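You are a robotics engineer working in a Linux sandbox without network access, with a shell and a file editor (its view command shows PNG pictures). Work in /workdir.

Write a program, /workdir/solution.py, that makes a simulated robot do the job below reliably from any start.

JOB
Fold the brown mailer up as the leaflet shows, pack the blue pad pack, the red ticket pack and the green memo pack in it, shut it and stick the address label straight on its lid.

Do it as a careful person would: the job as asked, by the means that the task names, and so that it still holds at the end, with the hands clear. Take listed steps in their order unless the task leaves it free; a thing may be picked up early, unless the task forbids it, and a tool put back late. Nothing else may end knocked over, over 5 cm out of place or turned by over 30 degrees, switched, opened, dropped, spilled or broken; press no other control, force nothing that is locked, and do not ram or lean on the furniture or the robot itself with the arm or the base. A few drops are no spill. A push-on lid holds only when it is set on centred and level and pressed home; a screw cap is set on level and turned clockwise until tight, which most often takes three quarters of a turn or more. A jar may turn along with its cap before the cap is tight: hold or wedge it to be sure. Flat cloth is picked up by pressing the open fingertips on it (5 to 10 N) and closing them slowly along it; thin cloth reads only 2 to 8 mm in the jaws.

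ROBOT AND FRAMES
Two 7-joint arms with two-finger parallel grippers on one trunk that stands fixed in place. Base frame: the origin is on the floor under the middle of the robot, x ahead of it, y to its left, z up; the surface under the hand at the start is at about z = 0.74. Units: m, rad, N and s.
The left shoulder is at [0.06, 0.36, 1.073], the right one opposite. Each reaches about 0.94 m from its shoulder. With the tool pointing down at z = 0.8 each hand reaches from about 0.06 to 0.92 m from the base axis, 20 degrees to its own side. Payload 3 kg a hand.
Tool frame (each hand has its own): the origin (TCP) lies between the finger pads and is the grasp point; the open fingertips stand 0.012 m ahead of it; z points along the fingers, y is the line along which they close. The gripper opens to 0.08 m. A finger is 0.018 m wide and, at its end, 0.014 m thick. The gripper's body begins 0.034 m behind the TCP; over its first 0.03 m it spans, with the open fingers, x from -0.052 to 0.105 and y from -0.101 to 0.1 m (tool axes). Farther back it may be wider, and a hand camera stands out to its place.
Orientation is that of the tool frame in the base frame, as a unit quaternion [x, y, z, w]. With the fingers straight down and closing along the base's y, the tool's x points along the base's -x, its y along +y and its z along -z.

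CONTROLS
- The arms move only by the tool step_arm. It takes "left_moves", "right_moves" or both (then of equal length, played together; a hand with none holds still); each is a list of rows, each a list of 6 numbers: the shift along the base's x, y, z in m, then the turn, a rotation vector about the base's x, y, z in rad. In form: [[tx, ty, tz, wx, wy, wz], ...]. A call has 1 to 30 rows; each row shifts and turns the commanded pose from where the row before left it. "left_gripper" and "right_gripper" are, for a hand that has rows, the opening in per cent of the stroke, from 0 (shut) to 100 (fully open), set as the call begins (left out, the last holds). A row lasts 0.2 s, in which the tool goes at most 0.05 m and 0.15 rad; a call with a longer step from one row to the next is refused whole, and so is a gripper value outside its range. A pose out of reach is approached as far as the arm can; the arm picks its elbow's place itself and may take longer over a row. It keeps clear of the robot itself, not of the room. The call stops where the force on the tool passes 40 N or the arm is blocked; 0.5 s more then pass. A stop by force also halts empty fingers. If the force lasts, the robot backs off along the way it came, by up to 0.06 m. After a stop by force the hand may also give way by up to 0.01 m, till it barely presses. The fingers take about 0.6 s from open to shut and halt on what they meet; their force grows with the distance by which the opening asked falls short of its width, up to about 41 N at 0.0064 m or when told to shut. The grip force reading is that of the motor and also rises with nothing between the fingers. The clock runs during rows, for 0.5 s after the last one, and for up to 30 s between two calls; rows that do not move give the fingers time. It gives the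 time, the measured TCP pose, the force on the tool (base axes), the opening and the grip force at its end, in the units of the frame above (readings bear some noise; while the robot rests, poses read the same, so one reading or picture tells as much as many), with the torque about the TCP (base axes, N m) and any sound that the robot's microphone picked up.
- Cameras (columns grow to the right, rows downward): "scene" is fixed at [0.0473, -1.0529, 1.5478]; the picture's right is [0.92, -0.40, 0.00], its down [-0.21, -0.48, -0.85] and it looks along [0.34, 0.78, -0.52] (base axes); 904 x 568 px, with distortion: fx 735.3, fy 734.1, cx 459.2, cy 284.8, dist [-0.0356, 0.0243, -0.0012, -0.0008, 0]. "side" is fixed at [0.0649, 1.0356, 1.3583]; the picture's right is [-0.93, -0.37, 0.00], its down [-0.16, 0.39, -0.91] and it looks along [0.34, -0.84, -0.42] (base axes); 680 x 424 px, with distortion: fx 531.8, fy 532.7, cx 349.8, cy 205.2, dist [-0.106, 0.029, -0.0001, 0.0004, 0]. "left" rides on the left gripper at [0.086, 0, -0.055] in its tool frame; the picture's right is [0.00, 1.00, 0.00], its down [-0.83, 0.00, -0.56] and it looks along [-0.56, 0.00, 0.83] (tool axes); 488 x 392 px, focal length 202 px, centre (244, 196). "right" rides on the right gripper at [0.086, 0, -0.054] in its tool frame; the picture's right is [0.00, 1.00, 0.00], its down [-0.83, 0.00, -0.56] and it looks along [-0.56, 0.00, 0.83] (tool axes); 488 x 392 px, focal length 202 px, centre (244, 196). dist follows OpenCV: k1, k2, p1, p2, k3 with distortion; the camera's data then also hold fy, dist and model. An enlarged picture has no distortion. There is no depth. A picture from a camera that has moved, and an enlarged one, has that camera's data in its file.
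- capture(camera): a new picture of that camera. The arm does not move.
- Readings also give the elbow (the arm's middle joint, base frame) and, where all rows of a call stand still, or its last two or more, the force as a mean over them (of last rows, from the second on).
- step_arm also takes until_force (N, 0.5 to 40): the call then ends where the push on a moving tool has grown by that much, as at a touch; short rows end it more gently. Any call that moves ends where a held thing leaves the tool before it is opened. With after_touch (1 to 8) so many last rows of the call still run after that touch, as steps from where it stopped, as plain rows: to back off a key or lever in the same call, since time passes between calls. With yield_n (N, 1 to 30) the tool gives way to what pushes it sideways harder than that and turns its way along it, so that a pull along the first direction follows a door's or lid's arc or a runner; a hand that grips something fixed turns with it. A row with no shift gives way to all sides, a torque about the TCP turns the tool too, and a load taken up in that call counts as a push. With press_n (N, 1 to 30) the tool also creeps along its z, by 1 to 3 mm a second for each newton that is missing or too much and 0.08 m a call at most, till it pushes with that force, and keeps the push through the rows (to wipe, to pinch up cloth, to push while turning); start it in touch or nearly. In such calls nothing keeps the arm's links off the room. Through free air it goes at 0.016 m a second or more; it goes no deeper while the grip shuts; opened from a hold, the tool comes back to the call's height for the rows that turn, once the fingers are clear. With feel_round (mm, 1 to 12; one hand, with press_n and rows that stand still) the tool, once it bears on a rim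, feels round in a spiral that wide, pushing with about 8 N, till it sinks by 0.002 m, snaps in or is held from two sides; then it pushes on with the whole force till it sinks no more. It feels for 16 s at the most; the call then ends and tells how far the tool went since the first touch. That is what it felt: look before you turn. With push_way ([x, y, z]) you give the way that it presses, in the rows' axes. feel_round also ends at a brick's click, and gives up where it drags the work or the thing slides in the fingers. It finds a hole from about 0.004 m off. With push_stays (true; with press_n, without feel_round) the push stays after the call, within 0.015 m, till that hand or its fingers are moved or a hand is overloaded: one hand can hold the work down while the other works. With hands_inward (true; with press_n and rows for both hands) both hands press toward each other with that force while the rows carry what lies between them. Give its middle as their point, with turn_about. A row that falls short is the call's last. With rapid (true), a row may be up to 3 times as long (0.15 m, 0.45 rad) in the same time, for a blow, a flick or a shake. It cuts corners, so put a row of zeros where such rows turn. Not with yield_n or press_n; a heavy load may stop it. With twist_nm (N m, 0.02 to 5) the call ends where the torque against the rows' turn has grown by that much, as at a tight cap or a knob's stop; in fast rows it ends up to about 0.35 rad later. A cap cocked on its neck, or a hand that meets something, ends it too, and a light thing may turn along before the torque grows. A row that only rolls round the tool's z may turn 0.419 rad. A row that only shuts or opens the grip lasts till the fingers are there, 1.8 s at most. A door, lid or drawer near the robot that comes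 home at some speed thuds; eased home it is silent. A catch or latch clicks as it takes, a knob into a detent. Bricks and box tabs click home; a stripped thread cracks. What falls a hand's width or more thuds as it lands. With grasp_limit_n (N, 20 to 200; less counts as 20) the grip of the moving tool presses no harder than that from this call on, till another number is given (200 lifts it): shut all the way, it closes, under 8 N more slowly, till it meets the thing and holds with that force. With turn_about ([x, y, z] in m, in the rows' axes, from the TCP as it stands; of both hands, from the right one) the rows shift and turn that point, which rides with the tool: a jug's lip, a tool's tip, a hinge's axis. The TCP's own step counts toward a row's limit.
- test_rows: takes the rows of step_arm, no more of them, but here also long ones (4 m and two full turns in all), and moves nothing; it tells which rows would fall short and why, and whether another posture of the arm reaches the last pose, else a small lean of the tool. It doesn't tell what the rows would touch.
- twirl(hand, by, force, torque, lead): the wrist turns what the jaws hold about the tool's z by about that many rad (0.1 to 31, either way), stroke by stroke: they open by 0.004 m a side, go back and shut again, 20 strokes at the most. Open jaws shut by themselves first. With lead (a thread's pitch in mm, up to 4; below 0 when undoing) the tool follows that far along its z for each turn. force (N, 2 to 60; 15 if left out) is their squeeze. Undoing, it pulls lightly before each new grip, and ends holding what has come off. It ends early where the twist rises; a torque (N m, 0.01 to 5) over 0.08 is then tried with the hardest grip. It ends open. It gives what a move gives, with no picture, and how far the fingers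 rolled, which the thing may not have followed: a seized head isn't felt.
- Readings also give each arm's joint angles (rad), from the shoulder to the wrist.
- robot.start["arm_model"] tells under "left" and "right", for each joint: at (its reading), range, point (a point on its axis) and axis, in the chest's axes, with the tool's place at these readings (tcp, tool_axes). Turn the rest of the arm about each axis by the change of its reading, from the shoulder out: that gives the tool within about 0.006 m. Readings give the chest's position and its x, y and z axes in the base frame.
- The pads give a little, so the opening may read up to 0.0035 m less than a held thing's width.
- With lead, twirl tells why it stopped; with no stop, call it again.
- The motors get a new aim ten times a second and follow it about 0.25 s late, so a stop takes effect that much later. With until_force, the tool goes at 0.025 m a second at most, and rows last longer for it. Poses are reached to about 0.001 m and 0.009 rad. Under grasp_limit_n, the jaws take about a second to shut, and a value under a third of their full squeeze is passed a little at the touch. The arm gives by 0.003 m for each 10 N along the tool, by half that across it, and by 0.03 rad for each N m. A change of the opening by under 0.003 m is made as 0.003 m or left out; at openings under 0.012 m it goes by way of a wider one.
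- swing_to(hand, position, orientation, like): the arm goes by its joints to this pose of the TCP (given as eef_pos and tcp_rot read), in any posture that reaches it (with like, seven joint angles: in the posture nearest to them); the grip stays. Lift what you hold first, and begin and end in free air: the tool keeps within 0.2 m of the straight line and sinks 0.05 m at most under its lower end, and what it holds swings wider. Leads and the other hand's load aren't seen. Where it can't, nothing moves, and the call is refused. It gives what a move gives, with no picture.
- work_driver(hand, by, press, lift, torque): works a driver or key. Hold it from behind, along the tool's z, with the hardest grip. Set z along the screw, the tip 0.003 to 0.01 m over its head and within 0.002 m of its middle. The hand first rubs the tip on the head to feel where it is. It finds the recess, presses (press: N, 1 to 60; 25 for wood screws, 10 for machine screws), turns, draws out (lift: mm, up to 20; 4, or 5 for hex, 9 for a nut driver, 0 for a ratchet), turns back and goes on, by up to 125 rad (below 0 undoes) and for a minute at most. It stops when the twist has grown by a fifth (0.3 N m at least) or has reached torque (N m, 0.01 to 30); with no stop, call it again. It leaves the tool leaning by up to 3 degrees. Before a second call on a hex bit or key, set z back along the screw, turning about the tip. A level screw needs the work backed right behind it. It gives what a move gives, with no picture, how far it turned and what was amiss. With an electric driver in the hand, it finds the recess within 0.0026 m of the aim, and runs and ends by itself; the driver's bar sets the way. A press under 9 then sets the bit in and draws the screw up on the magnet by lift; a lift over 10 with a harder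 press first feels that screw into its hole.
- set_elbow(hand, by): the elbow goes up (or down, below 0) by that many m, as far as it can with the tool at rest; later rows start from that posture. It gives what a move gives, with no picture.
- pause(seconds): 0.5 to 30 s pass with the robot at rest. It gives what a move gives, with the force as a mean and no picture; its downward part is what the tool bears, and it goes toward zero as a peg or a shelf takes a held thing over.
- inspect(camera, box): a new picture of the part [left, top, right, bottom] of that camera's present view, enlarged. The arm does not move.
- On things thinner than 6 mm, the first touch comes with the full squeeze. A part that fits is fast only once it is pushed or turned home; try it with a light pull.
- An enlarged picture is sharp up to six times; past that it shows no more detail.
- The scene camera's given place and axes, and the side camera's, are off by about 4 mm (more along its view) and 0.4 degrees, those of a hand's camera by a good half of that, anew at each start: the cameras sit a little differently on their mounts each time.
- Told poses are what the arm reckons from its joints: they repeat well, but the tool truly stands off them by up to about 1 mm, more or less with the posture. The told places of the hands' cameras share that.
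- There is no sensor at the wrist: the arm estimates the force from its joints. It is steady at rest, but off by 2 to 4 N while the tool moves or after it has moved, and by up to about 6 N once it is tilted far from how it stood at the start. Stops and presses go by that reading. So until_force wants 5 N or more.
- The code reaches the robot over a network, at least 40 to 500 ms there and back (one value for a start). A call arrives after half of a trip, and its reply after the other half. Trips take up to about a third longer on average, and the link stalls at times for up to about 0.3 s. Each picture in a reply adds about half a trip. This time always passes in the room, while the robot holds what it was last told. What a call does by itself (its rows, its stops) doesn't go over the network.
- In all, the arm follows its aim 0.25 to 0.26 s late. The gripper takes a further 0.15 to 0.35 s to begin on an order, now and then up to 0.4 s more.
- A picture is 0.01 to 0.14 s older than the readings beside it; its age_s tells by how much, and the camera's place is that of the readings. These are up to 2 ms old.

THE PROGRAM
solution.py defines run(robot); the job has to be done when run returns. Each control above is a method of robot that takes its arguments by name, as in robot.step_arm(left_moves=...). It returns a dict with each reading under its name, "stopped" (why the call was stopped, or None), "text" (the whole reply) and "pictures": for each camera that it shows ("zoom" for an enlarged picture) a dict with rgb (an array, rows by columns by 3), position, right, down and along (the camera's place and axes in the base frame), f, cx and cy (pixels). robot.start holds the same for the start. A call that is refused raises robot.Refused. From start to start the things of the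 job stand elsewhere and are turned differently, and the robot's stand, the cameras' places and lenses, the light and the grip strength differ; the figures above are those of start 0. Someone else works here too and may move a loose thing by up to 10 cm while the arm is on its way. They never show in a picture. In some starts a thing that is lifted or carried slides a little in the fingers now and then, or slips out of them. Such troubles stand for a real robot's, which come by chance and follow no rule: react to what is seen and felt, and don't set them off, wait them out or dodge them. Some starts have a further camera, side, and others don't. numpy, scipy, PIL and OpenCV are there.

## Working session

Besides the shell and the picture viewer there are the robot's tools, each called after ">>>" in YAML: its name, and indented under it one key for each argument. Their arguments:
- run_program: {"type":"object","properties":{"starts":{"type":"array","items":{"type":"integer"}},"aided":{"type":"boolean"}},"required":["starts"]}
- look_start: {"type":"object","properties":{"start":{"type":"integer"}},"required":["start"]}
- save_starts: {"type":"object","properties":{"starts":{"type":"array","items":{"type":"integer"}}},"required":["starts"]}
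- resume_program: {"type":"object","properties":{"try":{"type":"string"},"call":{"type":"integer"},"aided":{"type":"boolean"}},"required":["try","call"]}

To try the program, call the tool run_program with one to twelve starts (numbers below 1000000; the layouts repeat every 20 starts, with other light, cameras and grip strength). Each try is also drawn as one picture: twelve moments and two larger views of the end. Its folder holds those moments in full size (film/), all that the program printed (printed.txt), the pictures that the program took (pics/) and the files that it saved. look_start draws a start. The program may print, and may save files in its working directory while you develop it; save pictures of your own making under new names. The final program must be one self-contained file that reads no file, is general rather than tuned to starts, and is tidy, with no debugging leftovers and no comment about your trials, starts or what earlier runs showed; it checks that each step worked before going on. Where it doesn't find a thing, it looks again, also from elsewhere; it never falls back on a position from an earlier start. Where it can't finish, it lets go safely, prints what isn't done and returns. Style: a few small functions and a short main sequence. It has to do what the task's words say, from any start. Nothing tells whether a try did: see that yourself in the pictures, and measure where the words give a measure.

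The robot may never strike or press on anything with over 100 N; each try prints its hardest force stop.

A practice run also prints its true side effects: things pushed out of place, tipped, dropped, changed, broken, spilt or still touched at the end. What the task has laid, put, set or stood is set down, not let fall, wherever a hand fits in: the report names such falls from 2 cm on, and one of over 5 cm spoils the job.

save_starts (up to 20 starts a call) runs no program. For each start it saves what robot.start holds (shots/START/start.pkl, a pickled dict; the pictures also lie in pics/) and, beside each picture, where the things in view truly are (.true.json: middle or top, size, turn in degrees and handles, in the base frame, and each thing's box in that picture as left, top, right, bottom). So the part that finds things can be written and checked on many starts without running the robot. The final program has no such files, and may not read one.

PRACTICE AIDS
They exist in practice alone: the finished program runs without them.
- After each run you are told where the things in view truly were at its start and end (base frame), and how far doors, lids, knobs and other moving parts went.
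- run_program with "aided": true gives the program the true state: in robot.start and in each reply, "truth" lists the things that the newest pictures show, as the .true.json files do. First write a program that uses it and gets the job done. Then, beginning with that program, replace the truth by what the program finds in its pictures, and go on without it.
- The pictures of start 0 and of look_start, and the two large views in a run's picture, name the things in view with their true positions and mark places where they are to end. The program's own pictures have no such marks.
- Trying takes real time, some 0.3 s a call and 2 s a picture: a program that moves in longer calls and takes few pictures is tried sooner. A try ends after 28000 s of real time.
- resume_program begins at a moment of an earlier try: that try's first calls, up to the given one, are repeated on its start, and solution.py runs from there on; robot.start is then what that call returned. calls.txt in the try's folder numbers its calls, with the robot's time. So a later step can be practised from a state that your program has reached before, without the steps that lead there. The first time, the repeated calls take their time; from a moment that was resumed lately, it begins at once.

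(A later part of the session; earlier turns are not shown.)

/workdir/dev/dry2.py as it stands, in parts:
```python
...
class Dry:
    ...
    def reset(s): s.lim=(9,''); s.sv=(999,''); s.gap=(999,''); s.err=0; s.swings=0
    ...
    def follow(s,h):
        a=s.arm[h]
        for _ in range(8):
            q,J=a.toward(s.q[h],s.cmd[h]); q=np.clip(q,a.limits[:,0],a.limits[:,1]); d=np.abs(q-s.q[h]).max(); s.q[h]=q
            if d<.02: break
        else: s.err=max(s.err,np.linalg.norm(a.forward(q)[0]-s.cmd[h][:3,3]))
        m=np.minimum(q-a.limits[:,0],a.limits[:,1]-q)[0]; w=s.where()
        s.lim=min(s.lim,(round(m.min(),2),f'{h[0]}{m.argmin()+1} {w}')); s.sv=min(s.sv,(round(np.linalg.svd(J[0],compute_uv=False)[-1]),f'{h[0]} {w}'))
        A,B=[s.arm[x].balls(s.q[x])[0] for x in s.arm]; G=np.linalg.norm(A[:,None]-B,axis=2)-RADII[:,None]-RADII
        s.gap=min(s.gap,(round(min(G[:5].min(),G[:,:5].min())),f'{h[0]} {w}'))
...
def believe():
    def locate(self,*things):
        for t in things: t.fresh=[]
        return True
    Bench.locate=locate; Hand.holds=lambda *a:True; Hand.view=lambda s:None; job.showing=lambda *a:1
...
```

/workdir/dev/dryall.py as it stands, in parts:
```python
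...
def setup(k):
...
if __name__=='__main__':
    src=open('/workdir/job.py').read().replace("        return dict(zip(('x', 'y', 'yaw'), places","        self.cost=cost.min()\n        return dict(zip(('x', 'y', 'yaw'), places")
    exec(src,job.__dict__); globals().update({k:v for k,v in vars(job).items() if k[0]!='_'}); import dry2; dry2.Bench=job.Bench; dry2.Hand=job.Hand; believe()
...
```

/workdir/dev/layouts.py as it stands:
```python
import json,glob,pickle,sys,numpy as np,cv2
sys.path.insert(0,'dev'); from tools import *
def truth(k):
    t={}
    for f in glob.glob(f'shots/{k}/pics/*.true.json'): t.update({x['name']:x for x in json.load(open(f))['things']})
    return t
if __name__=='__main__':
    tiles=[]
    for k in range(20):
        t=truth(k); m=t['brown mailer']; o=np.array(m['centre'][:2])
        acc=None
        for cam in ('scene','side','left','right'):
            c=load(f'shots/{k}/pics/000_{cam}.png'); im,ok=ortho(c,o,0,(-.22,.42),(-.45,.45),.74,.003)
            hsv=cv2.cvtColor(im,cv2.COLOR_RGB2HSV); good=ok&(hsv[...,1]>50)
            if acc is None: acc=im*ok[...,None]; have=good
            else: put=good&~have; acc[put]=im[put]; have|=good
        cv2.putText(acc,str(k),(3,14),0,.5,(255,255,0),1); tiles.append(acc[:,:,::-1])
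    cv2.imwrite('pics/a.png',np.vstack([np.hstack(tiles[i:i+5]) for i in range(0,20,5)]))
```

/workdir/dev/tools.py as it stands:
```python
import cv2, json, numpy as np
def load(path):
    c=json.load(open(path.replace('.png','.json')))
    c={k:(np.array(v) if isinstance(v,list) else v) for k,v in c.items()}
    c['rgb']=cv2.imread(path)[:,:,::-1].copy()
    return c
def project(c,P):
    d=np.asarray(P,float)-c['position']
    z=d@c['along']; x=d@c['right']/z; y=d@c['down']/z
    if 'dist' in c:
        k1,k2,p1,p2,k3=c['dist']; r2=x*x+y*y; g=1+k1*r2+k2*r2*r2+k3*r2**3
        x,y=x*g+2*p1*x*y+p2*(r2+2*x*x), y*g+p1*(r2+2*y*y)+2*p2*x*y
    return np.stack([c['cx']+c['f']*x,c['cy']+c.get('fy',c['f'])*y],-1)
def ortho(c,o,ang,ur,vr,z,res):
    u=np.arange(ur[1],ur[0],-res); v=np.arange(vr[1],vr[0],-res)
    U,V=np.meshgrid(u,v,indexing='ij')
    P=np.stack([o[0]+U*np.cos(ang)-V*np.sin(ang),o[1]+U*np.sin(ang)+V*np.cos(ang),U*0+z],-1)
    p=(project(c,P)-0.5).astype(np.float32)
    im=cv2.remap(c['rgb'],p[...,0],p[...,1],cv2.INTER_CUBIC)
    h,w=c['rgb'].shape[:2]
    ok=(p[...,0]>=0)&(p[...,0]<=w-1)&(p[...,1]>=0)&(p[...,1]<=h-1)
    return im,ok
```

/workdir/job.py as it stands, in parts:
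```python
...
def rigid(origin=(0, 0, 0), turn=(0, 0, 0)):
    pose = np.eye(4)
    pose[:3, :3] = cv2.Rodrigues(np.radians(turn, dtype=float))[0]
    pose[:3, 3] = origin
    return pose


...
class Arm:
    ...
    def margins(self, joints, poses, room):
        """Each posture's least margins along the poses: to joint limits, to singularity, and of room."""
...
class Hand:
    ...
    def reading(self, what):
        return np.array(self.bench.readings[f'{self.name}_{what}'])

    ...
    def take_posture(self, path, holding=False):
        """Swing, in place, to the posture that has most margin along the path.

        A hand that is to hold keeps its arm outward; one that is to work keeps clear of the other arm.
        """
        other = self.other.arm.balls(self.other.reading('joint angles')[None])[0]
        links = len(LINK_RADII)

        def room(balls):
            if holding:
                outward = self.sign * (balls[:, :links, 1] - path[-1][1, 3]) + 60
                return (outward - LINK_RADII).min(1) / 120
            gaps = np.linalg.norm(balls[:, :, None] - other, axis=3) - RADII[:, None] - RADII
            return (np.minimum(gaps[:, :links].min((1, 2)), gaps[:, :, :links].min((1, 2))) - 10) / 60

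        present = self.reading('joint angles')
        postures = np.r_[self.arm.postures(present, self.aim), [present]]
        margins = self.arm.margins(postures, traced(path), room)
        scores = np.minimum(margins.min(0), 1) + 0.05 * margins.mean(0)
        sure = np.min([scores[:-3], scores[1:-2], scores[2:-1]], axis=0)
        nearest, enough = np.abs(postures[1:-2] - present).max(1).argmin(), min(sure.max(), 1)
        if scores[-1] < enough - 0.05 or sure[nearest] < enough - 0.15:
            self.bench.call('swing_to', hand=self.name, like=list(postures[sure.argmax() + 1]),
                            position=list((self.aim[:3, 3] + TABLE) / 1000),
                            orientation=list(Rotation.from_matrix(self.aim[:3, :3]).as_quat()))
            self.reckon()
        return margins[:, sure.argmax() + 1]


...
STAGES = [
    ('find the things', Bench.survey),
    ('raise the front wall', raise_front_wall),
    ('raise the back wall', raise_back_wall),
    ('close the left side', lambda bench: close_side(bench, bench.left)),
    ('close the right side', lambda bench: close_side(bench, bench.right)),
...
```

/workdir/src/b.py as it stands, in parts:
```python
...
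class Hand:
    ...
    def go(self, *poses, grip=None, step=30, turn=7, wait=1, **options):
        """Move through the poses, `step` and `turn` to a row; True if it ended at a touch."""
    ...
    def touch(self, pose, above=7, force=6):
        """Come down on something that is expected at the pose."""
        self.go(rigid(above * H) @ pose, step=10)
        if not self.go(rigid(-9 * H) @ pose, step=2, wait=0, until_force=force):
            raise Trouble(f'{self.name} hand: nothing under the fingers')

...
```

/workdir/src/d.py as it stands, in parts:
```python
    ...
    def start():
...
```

```bash
cd /workdir; python - <<'E'
import re
s=open('src/b.py').read()
s=s.replace("""        if not self.go(rigid(-9 * H) @ pose, step=2, wait=0, until_force=force):
""","""        beyond = 0 if self.bench.rehearsing else 9
        if not self.go(rigid(-beyond * H) @ pose, step=2, wait=0, until_force=force):
""")
open('src/b.py','w').write(s)
E
cat src/[abcd].py > job.py; cd dev; time OMP_NUM_THREADS=1 OPENBLAS_NUM_THREADS=1 python dryall.py "range(20)"
```

```text
== 0 edge 250 box [ 363. -102.  -20.] label [ 532. -340.   10.] t=1040
   frwa(321,-82,-20)c8 bawa(366,-92,0)c8 LIM(np.float64(0.0), 'r4 carry') SV(18, 'r release_front') GAP(9, 'r carry') ERR92 lesi(414,-140,-8) LIM(np.float64(0.0), 'r5 hold_front') risi(510,64,-15) LIM(np.float64(0.0), 'l1 carry') SV(1, 'r fold_back_ear') GAP(17, 'r park') ERR628 riwi(486,16,8) LIM(np.float64(0.0), 'r2 fold_wing') SV(8, 'l hold_side') ERR495 thtu(486,-20,-8) LIM(np.float64(0.0), 'r2 carry') ERR597 pain(474,-32,-8) LIM(np.float64(0.0), 'l3 fetch') SV(8, 'l fetch') GAP(-36, 'l stow') ERR361 thli(474,-32,-8) LIM(np.float64(0.0), 'r2 park') ERR361 laon(500,-2,-8) LIM(np.float64(0.0), 'r2 lay_label') GAP(-54, 'l tack_label') ERR360
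== 1 edge 245 box [408. -11.   2.] label [ 501. -230.   15.] t=990
   frwa(358,-1,2) bawa(366,52,-8) LIM(np.float64(0.0), 'r1 carry') SV(15, 'r hold_front') GAP(-11, 'r carry') ERR147 lesi(426,-68,-22) LIM(np.float64(0.0), 'r1 hold_front') SV(18, 'r park') GAP(-33, 'l lock_side') ERR3 risi(438,172,-8)c6 riwi(486,76,15) LIM(np.float64(0.0), 'l7 carry') SV(14, 'l hold_side') thtu(486,-20,-8) LIM(np.float64(0.0), 'r1 park') pain(462,-8,-8) LIM(np.float64(0.0), 'l2 fetch') thli(462,-8,-8) LIM(np.float64(0.0), 'l2 park') GAP(12, 'l lower_lid') laon(500,2,-8) LIM(np.float64(0.0), 'l2 park') GAP(-22, 'l tack_label')
== 2 edge 315 box [443.  19. -19.] label [ 655. -303.   32.] t=1007
   frwa(417,-21,-19) bawa(426,-92,15)c6 SV(15, 'r carry') GAP(4, 'r carry') lesi(462,-104,0) LIM(np.float64(0.0), 'r2 carry') ERR436 risi(486,64,8) LIM(np.float64(0.0), 'r2 fold_back_ear') ERR635 riwi(486,16,8) LIM(np.float64(0.0), 'l3 park') thtu(486,-20,-8) LIM(np.float64(0.0), 'r2 park') GAP(5, 'l fold_wing') pain(474,-32,-8) LIM(np.float64(0.0), 'r2 park') SV(9, 'l hold_front') ERR383 thli(474,-32,-8) LIM(np.float64(0.0), 'r2 perform') ERR383 laon(500,-2,-8) LIM(np.float64(0.0), 'l1 smooth_label') GAP(16, 'l tack_label') ERR546
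== 3 edge 240 box [373. -21.  -5.] label [ 529. -271.  -18.] t=1011
   frwa(347,-31,-5) bawa(390,28,8) LIM(np.float64(0.0), 'r1 carry') SV(10, 'r hold_front') GAP(-6, 'r carry') lesi(450,-80,-8) risi(486,148,15) riwi(498,28,8) LIM(np.float64(0.0), 'l3 carry') thtu(486,-20,-8) GAP(7, 'l fold_wing') pain(474,-32,-8) LIM(np.float64(0.0), 'l3 fetch') SV(6, 'l fetch') thli(474,-32,-8) laon(500,-2,-8) GAP(-32, 'r park')
== 4 edge 350 box [526.   2.  13.] label [ 632. -226.    8.] t=1009
   frwa(444,-28,13) bawa(438,40,8) LIM(np.float64(0.03), 'r1 carry') GAP(-5, 'r carry') lesi(474,-56,-8) LIM(np.float64(0.06), 'r1 hold_front') risi(438,28,0) riwi(474,16,0) LIM(np.float64(0.0), 'l3 carry') thtu(486,-20,-8) LIM(np.float64(0.0), 'r7 carry') GAP(5, 'l fold_wing') pain(474,-32,-8) SV(7, 'l hold_front') thli(474,-32,-8) laon(500,-2,-8) LIM(np.float64(0.0), 'r1 lay_label') SV(12, 'r peel') GAP(4, 'r park') ERR107
== 5 edge 295 box [409. 103.  -4.] label [ 559. -188.   15.] t=974
   frwa(407,53,-4) bawa(390,40,0) GAP(-12, 'r carry') lesi(474,-32,-15) GAP(-32, 'l lock_side') risi(414,28,-15) LIM(np.float64(0.0), 'r3 fold_back_ear') SV(15, 'r fold_back_ear') ERR87 riwi(426,-8,-8) LIM(np.float64(0.0), 'l3 carry') SV(19, 'r fold_wing') thtu(486,-20,-8) LIM(np.float64(0.0), 'r7 carry') SV(17, 'l fold_wing') pain(462,-32,-8) thli(462,-32,-8) laon(500,-2,-8) LIM(np.float64(0.0), 'r6 lay_label') GAP(-32, 'r park')
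== 6 edge 235 box [402. 108. -12.] label [ 599. -173.   23.] t=1028
   frwa(344,38,-12) bawa(402,40,8) SV(16, 'r hold_front') GAP(-7, 'r carry') lesi(486,-32,-8) risi(438,-8,-8) LIM(np.float64(0.0), 'r1 raise_side') SV(1, 'r park') GAP(-75, 'r park') ERR719 riwi(450,-20,0) LIM(np.float64(0.0), 'l3 carry') SV(6, 'r fold_wing') GAP(16, 'r fold_wing') ERR556 thtu(486,-20,-8) LIM(np.float64(0.0), 'r2 carry') SV(19, 'l park') ERR521 pain(474,-32,-8) LIM(np.float64(0.0), 'r2 park') SV(11, 'l hold_front') GAP(-35, 'l stow') ERR361 thli(474,-32,-8) LIM(np.float64(0.0), 'r2 park') ERR361 laon(500,-2,-8) LIM(np.float64(0.0), 'r2 peel') GAP(-54, 'l tack_label') ERR360
== 7 edge 345 box [ 492. -128.   -1.] label [ 590. -323.  -11.] t=1020
   frwa(462,-108,-1)c12 bawa(414,52,0)c54 LIM(np.float64(0.0), 'r1 carry') GAP(-8, 'r carry') ERR79 lesi(438,-176,8)c28 LIM(np.float64(0.0), 'r1 hold_front') risi(450,-8,-8) GAP(12, 'l park') riwi(486,16,8) LIM(np.float64(0.0), 'l7 carry') SV(17, 'l hold_side') thtu(486,-20,-8) LIM(np.float64(0.09), 'r7 carry') SV(14, 'r hold_side') pain(474,-68,0) thli(474,-68,0) laon(500,2,0) LIM(np.float64(0.05), 'r5 peel') SV(13, 'r peel') GAP(15, 'l tack_label')
== 8 edge 240 box [367. -53. -16.] label [ 484. -309.   -2.] t=1017
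   frwa(345,-33,-16)c6 bawa(342,-44,-8)c9 LIM(np.float64(0.0), 'r4 hold_front') SV(7, 'r release_front') GAP(-1, 'r carry') ERR86 lesi(390,-140,-8)c7 LIM(np.float64(0.0), 'r1 park') SV(17, 'r release_front') risi(438,88,-8) LIM(np.float64(0.0), 'l1 carry') SV(13, 'r fold_back_ear') ERR1321 riwi(462,16,8) LIM(np.float64(0.0), 'l7 carry') thtu(486,-20,-8) LIM(np.float64(0.0), 'r1 carry') pain(450,-68,-8) LIM(np.float64(0.0), 'r1 park') thli(450,-68,-8) LIM(np.float64(0.0), 'r1 park') laon(500,2,-8) LIM(np.float64(0.0), 'r1 lay_label')
== 9 edge 340 box [481.  87. -33.] label [ 647. -212.  -29.] t=987
   frwa(427,67,-33) GAP(6, 'r park') bawa(438,16,8) GAP(15, 'r carry') lesi(486,-32,-8) LIM(np.float64(0.0), 'r2 carry') ERR602 risi(462,76,0) LIM(np.float64(0.0), 'r2 fold_back_ear') ERR585 riwi(474,40,8) LIM(np.float64(0.0), 'l3 carry') thtu(486,-20,-8) LIM(np.float64(0.0), 'r2 park') SV(17, 'l fold_wing') GAP(4, 'l fold_wing') pain(474,-32,-8) LIM(np.float64(0.0), 'r2 park') SV(11, 'l hold_front') ERR383 thli(474,-32,-8) LIM(np.float64(0.0), 'r2 perform') ERR383 laon(496,18,-8) LIM(np.float64(0.0), 'l1 smooth_label') GAP(14, 'l tack_label')
== 10 edge 395 box [527.  -8. -15.] label [ 643. -294.    1.] t=993
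   frwa(441,-58,-15) bawa(498,-20,15)c49 LIM(np.float64(0.0), 'r1 carry') GAP(11, 'r carry') lesi(474,-92,0) risi(474,76,8) riwi(486,28,8) LIM(np.float64(0.0), 'l3 carry') thtu(486,-20,-8) SV(16, 'l park') GAP(5, 'l fold_wing') pain(474,-32,-8) thli(474,-32,-8) laon(500,-2,-8) LIM(np.float64(0.0), 'l1 smooth_label') GAP(16, 'l tack_label')
== 11 edge 340 box [502. -29. -18.] label [ 695. -257.   14.] t=1002
   frwa(444,11,-18) bawa(450,-56,15) SV(18, 'r hold_front') GAP(15, 'r carry') lesi(486,-32,-8) LIM(np.float64(0.0), 'r2 carry') ERR541 risi(474,4,8) LIM(np.float64(0.0), 'r2 fold_back_ear') SV(19, 'r fold_back_ear') ERR611 riwi(486,16,8) LIM(np.float64(0.0), 'l7 carry') thtu(486,-20,-8) LIM(np.float64(0.0), 'r2 park') pain(474,-32,-8) LIM(np.float64(0.0), 'r2 park') ERR383 thli(474,-32,-8) LIM(np.float64(0.0), 'r2 perform') ERR383 laon(500,-2,-8) LIM(np.float64(0.0), 'r2 lay_label') GAP(-32, 'r park')
== 12 edge 345 box [448. -84.  14.] label [ 662. -277.  -28.] t=1010
   frwa(454,-94,14) bawa(426,-80,8)c12 GAP(17, 'r carry') lesi(450,-80,8) risi(486,28,0) riwi(486,16,8) LIM(np.float64(0.0), 'l7 carry') thtu(486,-20,-8) LIM(np.float64(0.09), 'r7 carry') SV(14, 'r hold_side') GAP(4, 'l fold_wing') pain(462,-56,-8) SV(7, 'l hold_front') thli(462,-56,-8) laon(500,4,-8) LIM(np.float64(0.0), 'l1 smooth_label') GAP(14, 'l tack_label')
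== 13 edge 295 box [ 482. -123.    0.] label [ 566. -334.    7.] t=1015
   frwa(408,-103,0) bawa(378,-104,8)c7 LIM(np.float64(0.01), 'r1 hold_front') SV(18, 'r hold_front') GAP(16, 'r carry') lesi(462,-116,0) risi(486,64,-8) riwi(486,16,8) LIM(np.float64(0.0), 'l3 carry') SV(17, 'l hold_side') thtu(486,-20,-8) LIM(np.float64(0.09), 'r7 carry') SV(15, 'r carry') GAP(5, 'l fold_wing') pain(450,-68,-8) SV(8, 'l hold_front') thli(450,-68,-8) laon(500,2,-8) LIM(np.float64(0.0), 'r2 peel') GAP(-32, 'r park') ERR38
== 14 edge 300 box [396.  57.  15.] label [ 574. -165.  -21.] t=1003
   frwa(406,-3,15) bawa(414,52,0) GAP(-14, 'r carry') lesi(474,-56,-8) LIM(np.float64(0.0), 'r1 carry') ERR43 risi(438,64,-15) riwi(438,28,-8) LIM(np.float64(0.0), 'l3 carry') SV(18, 'l hold_side') thtu(486,-20,-8) LIM(np.float64(0.0), 'r7 carry') SV(17, 'l fold_wing') pain(474,-32,-8) thli(474,-32,-8) laon(516,28,-8) GAP(-31, 'r park')
== 15 edge 345 box [445. -61.  21.] label [ 626. -341.    5.] t=983
   frwa(439,-71,21) bawa(426,-56,8) GAP(15, 'r carry') lesi(450,-92,0) risi(474,40,8) riwi(486,16,8) LIM(np.float64(0.0), 'l3 park') thtu(486,-20,-8) SV(15, 'r hold_side') GAP(5, 'l fold_wing') pain(474,-32,-8) SV(8, 'l hold_front') thli(474,-32,-8) laon(500,-2,-8) LIM(np.float64(0.0), 'r2 park') GAP(-32, 'r park')
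== 16 edge 295 box [479. 109. -28.] label [ 546. -182.  -16.] t=993
   frwa(389,89,-28) bawa(402,64,0) GAP(-14, 'r carry') lesi(462,-32,-8) risi(414,64,-15) LIM(np.float64(0.0), 'r2 fold_back_ear') ERR393 riwi(510,64,22) LIM(np.float64(0.0), 'l2 hold_side') ERR6 thtu(486,-8,-8) LIM(np.float64(0.0), 'l2 fold_wing') pain(474,-20,-8) LIM(np.float64(0.0), 'l2 carry') ERR382 thli(474,-20,-8) LIM(np.float64(0.0), 'r2 perform') ERR382 laon(500,0,-8) LIM(np.float64(0.0), 'l2 park')
== 17 edge 245 box [378. -78.  13.] label [ 510. -332.   22.] t=1012
   frwa(352,-48,13) bawa(366,-44,8) LIM(np.float64(0.08), 'r4 hold_front') SV(11, 'r hold_front') GAP(5, 'r carry') lesi(426,-104,-15) LIM(np.float64(0.01), 'r4 release_front') risi(450,76,-8) LIM(np.float64(0.0), 'l1 hold_front') riwi(486,28,8) LIM(np.float64(0.0), 'l7 carry') thtu(486,-20,-8) pain(474,-32,-8) SV(17, 'l stow') thli(474,-32,-8) laon(500,-2,-8) LIM(np.float64(0.0), 'r2 lay_label') GAP(-32, 'r park')
== 18 edge 295 box [395. -28.  -5.] label [ 562. -269.  -32.] t=1027
   frwa(401,-38,-5) bawa(378,-56,8) LIM(np.float64(0.0), 'r1 hold_front') SV(15, 'r hold_front') GAP(17, 'r carry') lesi(426,-128,0) risi(450,88,-8) LIM(np.float64(0.0), 'l1 carry') GAP(16, 'l park') ERR44 riwi(474,16,15) LIM(np.float64(0.0), 'l7 carry') SV(19, 'l hold_side') thtu(486,-20,-8) LIM(np.float64(0.0), 'r7 carry') SV(7, 'r hold_side') pain(474,-56,0) LIM(np.float64(0.09), 'l4 fetch') thli(474,-56,0) laon(500,4,0) GAP(19, 'l tack_label')
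== 19 edge 345 box [503. 141. -16.] label [ 611. -201.   16.] t=1004
   frwa(445,51,-16) bawa(462,76,15) GAP(-7, 'r carry') lesi(486,-32,-8) LIM(np.float64(0.0), 'r2 carry') ERR443 risi(438,16,-8) LIM(np.float64(0.0), 'r2 fold_back_ear') SV(19, 'r fold_back_ear') ERR664 riwi(450,40,0) LIM(np.float64(0.0), 'l3 carry') ERR294 thtu(486,-20,-8) LIM(np.float64(0.01), 'r2 hold_side') pain(474,-32,-8) LIM(np.float64(0.0), 'r2 perform') ERR383 thli(474,-32,-8) LIM(np.float64(0.0), 'r2 perform') ERR383 laon(500,-2,-8) LIM(np.float64(0.0), 'r2 park') GAP(-32, 'r park')
real	1m19.791s
user	2m24.579s
sys	0m11.872s
```

```bash
cd /workdir; python - <<'E'
import pickle,numpy as np
np.set_printoptions(precision=2,suppress=True,linewidth=200)
s=pickle.load(open('shots/18/start.pkl','rb'))
for h in('left','right'):
    m=s['arm_model'][h]; print(h); print(np.array(m['range']).T); print(np.array(m['at'])); print(np.array(m['axis']).T)
E
```

```text
run042: FULL BOX formed (resume 042 end; box .452,.048 yaw 0). 2nd roll works without holder from the squeeze on
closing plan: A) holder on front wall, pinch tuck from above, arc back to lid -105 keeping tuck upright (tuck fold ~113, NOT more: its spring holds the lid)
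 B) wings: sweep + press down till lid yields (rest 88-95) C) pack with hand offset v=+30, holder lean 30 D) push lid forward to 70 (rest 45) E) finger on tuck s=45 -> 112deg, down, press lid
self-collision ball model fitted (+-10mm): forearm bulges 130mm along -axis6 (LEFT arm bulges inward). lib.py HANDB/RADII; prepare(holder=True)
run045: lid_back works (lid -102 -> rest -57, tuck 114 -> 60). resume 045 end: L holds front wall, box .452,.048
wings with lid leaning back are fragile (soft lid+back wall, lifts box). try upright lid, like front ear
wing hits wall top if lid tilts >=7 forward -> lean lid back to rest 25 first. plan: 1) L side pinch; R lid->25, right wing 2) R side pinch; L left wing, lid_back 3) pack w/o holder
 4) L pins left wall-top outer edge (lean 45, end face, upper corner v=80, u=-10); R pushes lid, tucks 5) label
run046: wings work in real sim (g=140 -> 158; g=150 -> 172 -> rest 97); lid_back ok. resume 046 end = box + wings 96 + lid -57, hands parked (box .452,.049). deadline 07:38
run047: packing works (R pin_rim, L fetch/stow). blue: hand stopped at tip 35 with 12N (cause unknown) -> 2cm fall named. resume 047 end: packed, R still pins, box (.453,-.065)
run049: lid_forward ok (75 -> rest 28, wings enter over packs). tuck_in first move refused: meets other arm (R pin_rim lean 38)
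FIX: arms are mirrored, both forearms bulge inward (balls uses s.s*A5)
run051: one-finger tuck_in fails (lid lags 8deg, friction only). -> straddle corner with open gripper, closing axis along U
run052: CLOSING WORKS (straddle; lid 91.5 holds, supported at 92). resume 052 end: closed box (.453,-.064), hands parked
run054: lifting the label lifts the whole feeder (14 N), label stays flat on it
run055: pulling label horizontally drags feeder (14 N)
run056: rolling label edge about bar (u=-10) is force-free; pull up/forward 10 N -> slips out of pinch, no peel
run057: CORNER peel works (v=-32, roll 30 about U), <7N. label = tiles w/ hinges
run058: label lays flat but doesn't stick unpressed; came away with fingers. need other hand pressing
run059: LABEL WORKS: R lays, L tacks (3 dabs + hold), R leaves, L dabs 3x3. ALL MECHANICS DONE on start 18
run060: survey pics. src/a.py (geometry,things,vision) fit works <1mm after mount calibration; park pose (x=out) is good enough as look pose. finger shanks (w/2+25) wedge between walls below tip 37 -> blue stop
left
[[-2.86 -1.73 -2.86  0.1  -2.86 -0.58 -3.65]
 [ 2.86  1.73  2.86  3.04  2.86  3.12  2.08]]
[ 0.05 -0.37  0.06  2.48  0.03  1.03  0.09]
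[[ 0.    0.05  0.36  0.11 -0.85  0.09 -0.  ]
 [ 0.    1.   -0.02  0.99  0.08  1.    0.  ]
 [-1.    0.   -0.93  0.02  0.51 -0.    1.  ]]
right
[[-2.86 -1.73 -2.86  0.1  -2.86 -0.58 -3.65]
 [ 2.86  1.73  2.86  3.04  2.86  3.12  2.08]]
[ 0.23  0.07  0.09  2.01 -0.01  1.07  0.32]
[[ 0.   -0.22  0.07 -0.31  0.83 -0.31  0.  ]
 [ 0.    0.97  0.02  0.95  0.27  0.95 -0.  ]
 [ 1.    0.    1.    0.01 -0.48 -0.   -1.  ]]
```

```bash
cd /workdir; grep -n "def \|^class " dev/lib.py | head -80; grep -n -A32 "def prepare\|def posture\|def best_posture" dev/lib.py | head -120
```

```text
5:def unit(v):
7:def rad(d): return np.radians(d)
10:def lowest(p,M): return (p+M.apply(BODY))[:,2].min()-TABLE
11:class Dev:
12:    def __init__(s,robot):
19:    def sync(s,h):
21:    def take(s,r):
27:    def frame(s,o=None,yaw=None):
32:    def pose(s,p,z=(0,0,-1),x=(-1,0,0),at=(0,0,12)):
36:    def tip(s,h,at=(0,0,12)):
39:    def force(s,h): return s.R.inv().apply(s.last[h+'_force'])
40:    def move(s,left=None,right=None,step=30,turn=0.12,lg=None,rg=None,wait=0,tag='',**kw):
76:    def show(s,tag,hands=('left','right')):
85:    def angles(s,cams=("scene",),tag="",only=""):
101:    def zoom(s,cam,p,half=90):
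108:    def unpin(s,h,up=40):
110:    def pin(s,h,p,z,x,n=25):
116:def e(a): return np.array([np.cos(rad(a)),np.sin(rad(a))])
117:def pt(a,b,s,off=1.5): return np.array([83.2,1.5])+71.1*e(a)+6.7*e((a+b)/2)+s*e(b)+off*e(b-90)
120:class Kin:
121:    def __init__(s,start,h):
126:    def fk(s,q):
132:    def step(s,q,p,M,q1=None):
138:    def postures(s,now,p,M):
142:    def balls(s,q):
145:    def rate(s,q,path,room):
155:def gaps(a,b): return np.linalg.norm(a[:,:,None]-b[:,None],axis=3)-RADII[:,None]-RADII
156:def prepare(d,hands,fn,holder=False):
170:def perform(d,hands,fn,**k): prepare(d,hands,fn,**k); fn()
138:    def postures(s,now,p,M):
139-        b=-np.arctan2(*(p-s.P[0])[1::-1]); q1=b-s.s*np.arange(-1.25,1.26,.125); q=np.tile(now,(len(q1),1))
140-        for k in range(63): q=s.step(q,p,M.as_matrix(),q1 if k<60 else None)[0]
141-        return q
142-    def balls(s,q):
143-        x,R,P,A=s.fk(q); w=P[:,4]; u=(P[:,3]-w)/.395
144-        return np.concatenate([np.stack([w-.075*s.s*A[:,5],w-.06*s.s*A[:,5]+.12*u,w+.22*u,P[:,3],w],1),x[:,None]+(R@HANDB.T).transpose(0,2,1)],1)
145-    def rate(s,q,path,room):
146-        worst=np.full((3,len(q)),9.); Q=[]
147-        for (p0,M0),(p,M) in zip(path,path[1:]):
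148-            w=(M*M0.inv()).as_rotvec(); n=int(max(np.linalg.norm(p-p0)/.015,np.linalg.norm(w)/.05))+1
149-            for k in range(1,n+1):
150-                q,P,J=s.step(q,p0+(p-p0)*k/n,(Rot.from_rotvec(w*k/n)*M0).as_matrix())
151-                worst=np.minimum(worst,[np.minimum(q-s.lim[:,0],s.lim[:,1]-q).min(1)/.3,np.linalg.svd(J,compute_uv=False)[:,-1]/.06,room(s.balls(q))])
152-        return worst
153-HANDB=np.array([(0,0,-250),(0,0,-185),(0,0,-135)]+[(0,y,z) for y in(-84,-30,30,84) for z in(-85,-57)]+[(92,0,-64),(-32,0,-63)])/1000
154-RADII=np.array([56,45,58,70,50,46,47,42]+[22]*8+[20,24])/1000
155-def gaps(a,b): return np.linalg.norm(a[:,:,None]-b[:,None],axis=3)-RADII[:,None]-RADII
156:def prepare(d,hands,fn,holder=False):
157-    "rehearse fn, then put each of the hands in the posture that suits it best"
158-    keep=(dict(d.cmd),d.o,d.R); d.paths={h:[d.cmd[h]] for h in SIDE}; fn(); paths=d.paths; d.paths=None; d.cmd,d.o,d.R=keep
159-    if d.sim: return
160-    for h in hands.split():
161-        K=d.kin[h]; p,M=d.cmd[h]; now=np.array(d.last[h+'_joint angles']); q=np.r_[K.postures(now,p,M),now[None]]
162-        other=d.kin[OTHER[h]].balls(np.array([d.last[OTHER[h]+'_joint angles']]))
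163-        if holder: room=lambda B:((K.s*(B[:,:5]-d.o)@d.R.apply(V))-RADII[:5]).min(1)/.12
164-        else: room=lambda B:(np.minimum(gaps(B,other)[:,:5].min((1,2)),gaps(B,other)[:,:,:5].min((1,2)))-.01)/.06
165-        W=K.rate(q,paths[h],room); sc=np.minimum(W.min(0),1)+.05*np.minimum(W,2).mean(0)
166-        rob=np.minimum(sc[1:-2],np.minimum(sc[:-3],sc[2:-1])); k=rob.argmax()+1
167-        stay=sc[-1]>min(rob.max(),1)-.05 and rob[np.abs(q[1:-2]-now).max(1).argmin()]>min(rob.max(),1)-.15
168-        print('  plan',h,''.join('.' if x<0 else str(min(9,int(x*10))) for x in sc),'stay' if stay else k,np.array2string(W[:,-1 if stay else k],precision=2))
169-        if not stay: d.take(d.r.swing_to(hand=h,position=list(p),orientation=list(M.as_quat()),like=list(q[k]))); d.sync(h)
170-def perform(d,hands,fn,**k): prepare(d,hands,fn,**k); fn()
```

```bash
cd /workdir/dev; cat > dryone.py <<'E'
from dryall import *
src=open('/workdir/job.py').read().replace("        return margins[:, sure.argmax() + 1]","        DBG(self,scores,sure,margins,postures,present)")
def DBG(h,sc,sure,m,p,now):
    f=sys._getframe(2); k=sure.argmax()+1
    r=h.bench.robot; print('      was',r.lim,r.sv,r.gap,round(r.err)); r.reset()
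    print(h.name[0],f.f_back.f_code.co_name,''.join('.' if x<0 else str(min(9,int(x*10))) for x in sc),k,m[:,k],'q',h.reading('joint angles'))
job.DBG=DBG
exec(src,job.__dict__); import dryall,dry2
for m in(dryall,dry2): vars(m).update({k:v for k,v in vars(job).items() if k[0]!='_'})
believe(); b,e=setup(int(sys.argv[1]))
for name,stage in job.STAGES[1:int(sys.argv[2])]:
    print('==',name); stage(b); print('   at',b.mailer.place)
E
sed -i 's/(round(m.min(),2),f/(float(round(m.min(),2)),int(s.t),f/' dry2.py
OMP_NUM_THREADS=1 python dryone.py 18 20
```

```text
== raise the front wall
      was (0.31, 8, 'r4 park') (107, 'r look_down') (180, 'l look_down') 0
r raise_front_wall 8999999729999999999509 2 [1.19 1.8  1.41] q [ 0.44 -0.51 -0.41  2.72  0.02  0.88 -1.51]
      was (0.28, 17, 'r4 drag') (62, 'r drag') (170, 'r park') 0
r raise_front_wall ...................... 10 [ 1.05  1.5  -2.35] q [ 0.08 -0.47 -0.08  2.71  0.22  0.91 -1.7 ]
      was (0.32, 39, 'r4 pin') (89, 'r pin') (187, 'r pin') 0
l crease .4888874120.......54.. 4 [0.84 1.15 0.81] q [-0.47 -0.55  0.67  2.67  0.65  1.   -1.83]
   at [401. -38.  -5.]
== raise the back wall
      was (0.25, 58, 'l4 fold_front_wall') (67, 'l fold_front_wall') (59, 'l fold_front_wall') 0
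r while_held ...................... 19 [-1.15  0.15 -1.69] q [ 1.2  -1.12 -1.16  2.65 -0.84  1.22 -0.87]
      was (0.0, 107, 'r1 hold_front') (15, 'r hold_front') (255, 'r hold_front') 0
l work 67735...32999999997..5 11 [0.98 1.07 1.1 ] q [ 0.45 -0.44 -0.19  2.7   0.16  0.83 -1.41]
      was (0.03, 155, 'r4 release_front') (32, 'r release_front') (17, 'r carry') 0
l crease 33389999999987654.0139 5 [1.26 1.3  0.92] q [ 0.24 -0.43  0.01  2.69  0.28  0.84 -1.5 ]
   at [378.  -56.    7.5]
== close the left side
      was (0.18, 231, 'r4 park') (30, 'r park') (65, 'l crease_back_wall') 0
r while_held ...................... 19 [ 0.35  0.47 -1.61] q [ 1.16 -1.12 -1.15  2.65 -0.83  1.22 -0.92]
      was (0.18, 240, 'r4 hold_front') (28, 'r carry') (282, 'r hold_front') 0
l crease 7787134555555430.13..5 1 [1.58 1.17 0.73] q [-0.65 -0.6   1.02  2.55  0.84  1.05 -1.75]
      was (0.25, 259, 'r4 carry') (33, 'r carry') (55, 'l fold_back_ear') 0
l crease 89999937999999999999.9 4 [1.4  1.28 1.06] q [-0.45 -0.47  0.85  2.57  0.69  0.95 -1.65]
      was (0.44, 294, 'l4 fold_front_ear') (88, 'l fold_front_ear') (66, 'l fold_front_ear') 0
l work 9993999999999999993..8 7 [1.47 1.27 2.  ] q [ 0.1  -0.33  0.32  2.59  0.41  0.82 -1.44]
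      was (0.44, 332, 'l4 park') (76, 'l nudge_back_wall') (138, 'l nudge_back_wall') 0
l work 02358777766677654....7 5 [1.41 0.72 1.15] q [ 0.04 -0.34  0.38  2.59  0.44  0.83 -1.46]
   at [ 426. -128.    0.]
== close the right side
      was (0.11, 394, 'r4 release_front') (33, 'r raise_side') (75, 'l lock_side') 0
l while_held ...................... 19 [-1.3   0.7  -2.86] q [ 1.6  -0.78 -1.17  2.57 -0.67  0.93 -0.64]
      was (0.0, 406, 'l1 hold_front') (49, 'l carry') (318, 'l hold_front') 44
r crease 8886.13344444432...2.2 1 [1.67 1.13 0.77] q [-0.76 -0.55  1.02  2.52  0.79  1.05 -1.83]
      was (0.39, 458, 'l4 carry') (56, 'l carry') (57, 'r fold_back_ear') 0
r crease 9999991479888888888969 4 [1.34 1.27 1.1 ] q [-0.53 -0.42  0.82  2.54  0.64  0.95 -1.72]
      was (0.42, 464, 'r4 fold_front_ear') (86, 'r fold_front_ear') (70, 'r fold_front_ear') 0
r work 12146666635567765....2 14 [1.16 0.7  0.72] q [ 0.87 -0.34 -0.56  2.58  0.03  0.79 -1.26]
   at [450.   88.   -7.5]
== fold the right wing
      was (0.26, 531, 'l4 park') (42, 'r raise_side') (16, 'l park') 0
l while_held ...................... 19 [-1.16  0.33 -1.83] q [ 1.19 -1.05 -1.23  2.54 -0.81  1.21 -1.02]
      was (0.0, 559, 'l7 hold_side') (19, 'l hold_side') (254, 'l carry') 0
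r crease 0..82766544322100..... 6 [1.7  0.84 0.64] q [-0.31 -0.29  0.43  2.53  0.42  0.9  -1.73]
   at [474.  16.  15.]
== fold the left wing and the tuck
      was (0.0, 597, 'l7 release_side') (45, 'l park') (49, 'r fold_wing') 0
r while_held ...................... 18 [-0.36  0.   -1.79] q [ 1.19 -0.52 -1.05  2.53 -0.32  0.87 -1.17]
      was (0.0, 614, 'r7 hold_side') (7, 'r hold_side') (229, 'r hold_side') 0
l crease ...7588776654332100..4 6 [1.68 0.75 0.85] q [-0.3  -0.25  0.43  2.49  0.4   0.89 -1.71]
      was (0.51, 644, 'l4 fold_wing') (44, 'l fold_wing') (61, 'l fold_wing') 0
l crease ..06999987655444431..9 5 [1.84 1.24 1.  ] q [-0.43 -0.26  0.55  2.49  0.44  0.91 -1.74]
   at [486.  -20.   -7.5]
== put the packs in
      was (0.05, 679, 'r7 release_side') (32, 'r release_side') (71, 'l open_lid') 0
l while_held .00000...............0 2 [1.56 0.2  0.04] q [-0.63 -0.3   0.74  2.48  0.52  0.94 -1.8 ]
      was (0.45, 700, 'l4 release_front') (36, 'l park') (256, 'l park') 0
r pack_up 0000111111222222215797 19 [1.2  1.36 0.66] q [ 1.17 -0.71 -1.18  2.51 -0.53  0.99 -1.17]
      was (0.37, 706, 'r4 pin_rim') (86, 'r pin_rim') (328, 'r pin_rim') 0
l pack_up 169999999999987531...9 5 [1.77 1.34 1.69] q [-0.46 -0.31  0.67  2.5   0.51  0.91 -1.7 ]
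      was (0.53, 740, 'l4 park') (81, 'l park') (111, 'l park') 0
l pack_up 12369999999999999865.9 8 [1.74 1.38 1.69] q [-0.22 -0.27  0.43  2.51  0.42  0.87 -1.64]
      was (0.52, 768, 'l4 perform') (46, 'l park') (111, 'l park') 0
l pack_up 00111233333333332102.1 7 [0.3  0.37 1.69] q [-0.09 -0.25  0.31  2.51  0.38  0.86 -1.61]
   at [474. -56.   0.]
== shut the lid
      was (0.09, 778, 'l4 fetch') (23, 'l fetch') (111, 'l park') 0
r shut_lid 0000111111222222215797 19 [1.2  1.36 0.66] q [ 1.17 -0.71 -1.18  2.51 -0.53  0.99 -1.17]
      was (0.37, 808, 'r4 pin_rim') (86, 'r pin_rim') (329, 'r pin_rim') 0
l crease 6738999999999999991..9 6 [1.74 1.24 1.53] q [-0.37 -0.29  0.58  2.51  0.47  0.89 -1.68]
      was (0.53, 834, 'l4 park') (73, 'l lower_lid') (102, 'l lower_lid') 0
l crease 4533799999999999999..9 6 [1.75 1.04 1.56] q [-0.2  -0.26  0.42  2.51  0.41  0.87 -1.63]
   at [474. -56.   0.]
== stick the label on
      was (0.38, 857, 'r4 unpin') (63, 'l tuck_in') (104, 'l tuck_in') 0
l stick_label 99976999999999999996.9 12 [1.71 1.44 2.  ] q [ 0.53 -0.26 -0.31  2.52  0.17  0.82 -1.45]
      was (0.5, 885, 'r4 perform') (86, 'l drag') (208, 'l drag') 0
r stick_label 2.103445555.4556666645 17 [0.9  0.64 2.  ] q [ 0.9  -0.45 -0.93  2.54 -0.19  0.89 -1.43]
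      was (0.27, 894, 'r4 peel') (40, 'r peel') (245, 'l perform') 0
l stick_label 0210............00003. 1 [1.97 0.21 0.19] q [-0.99 -0.36  1.03  2.43  0.63  1.01 -1.93]
   at [500.   4.   0.]
```

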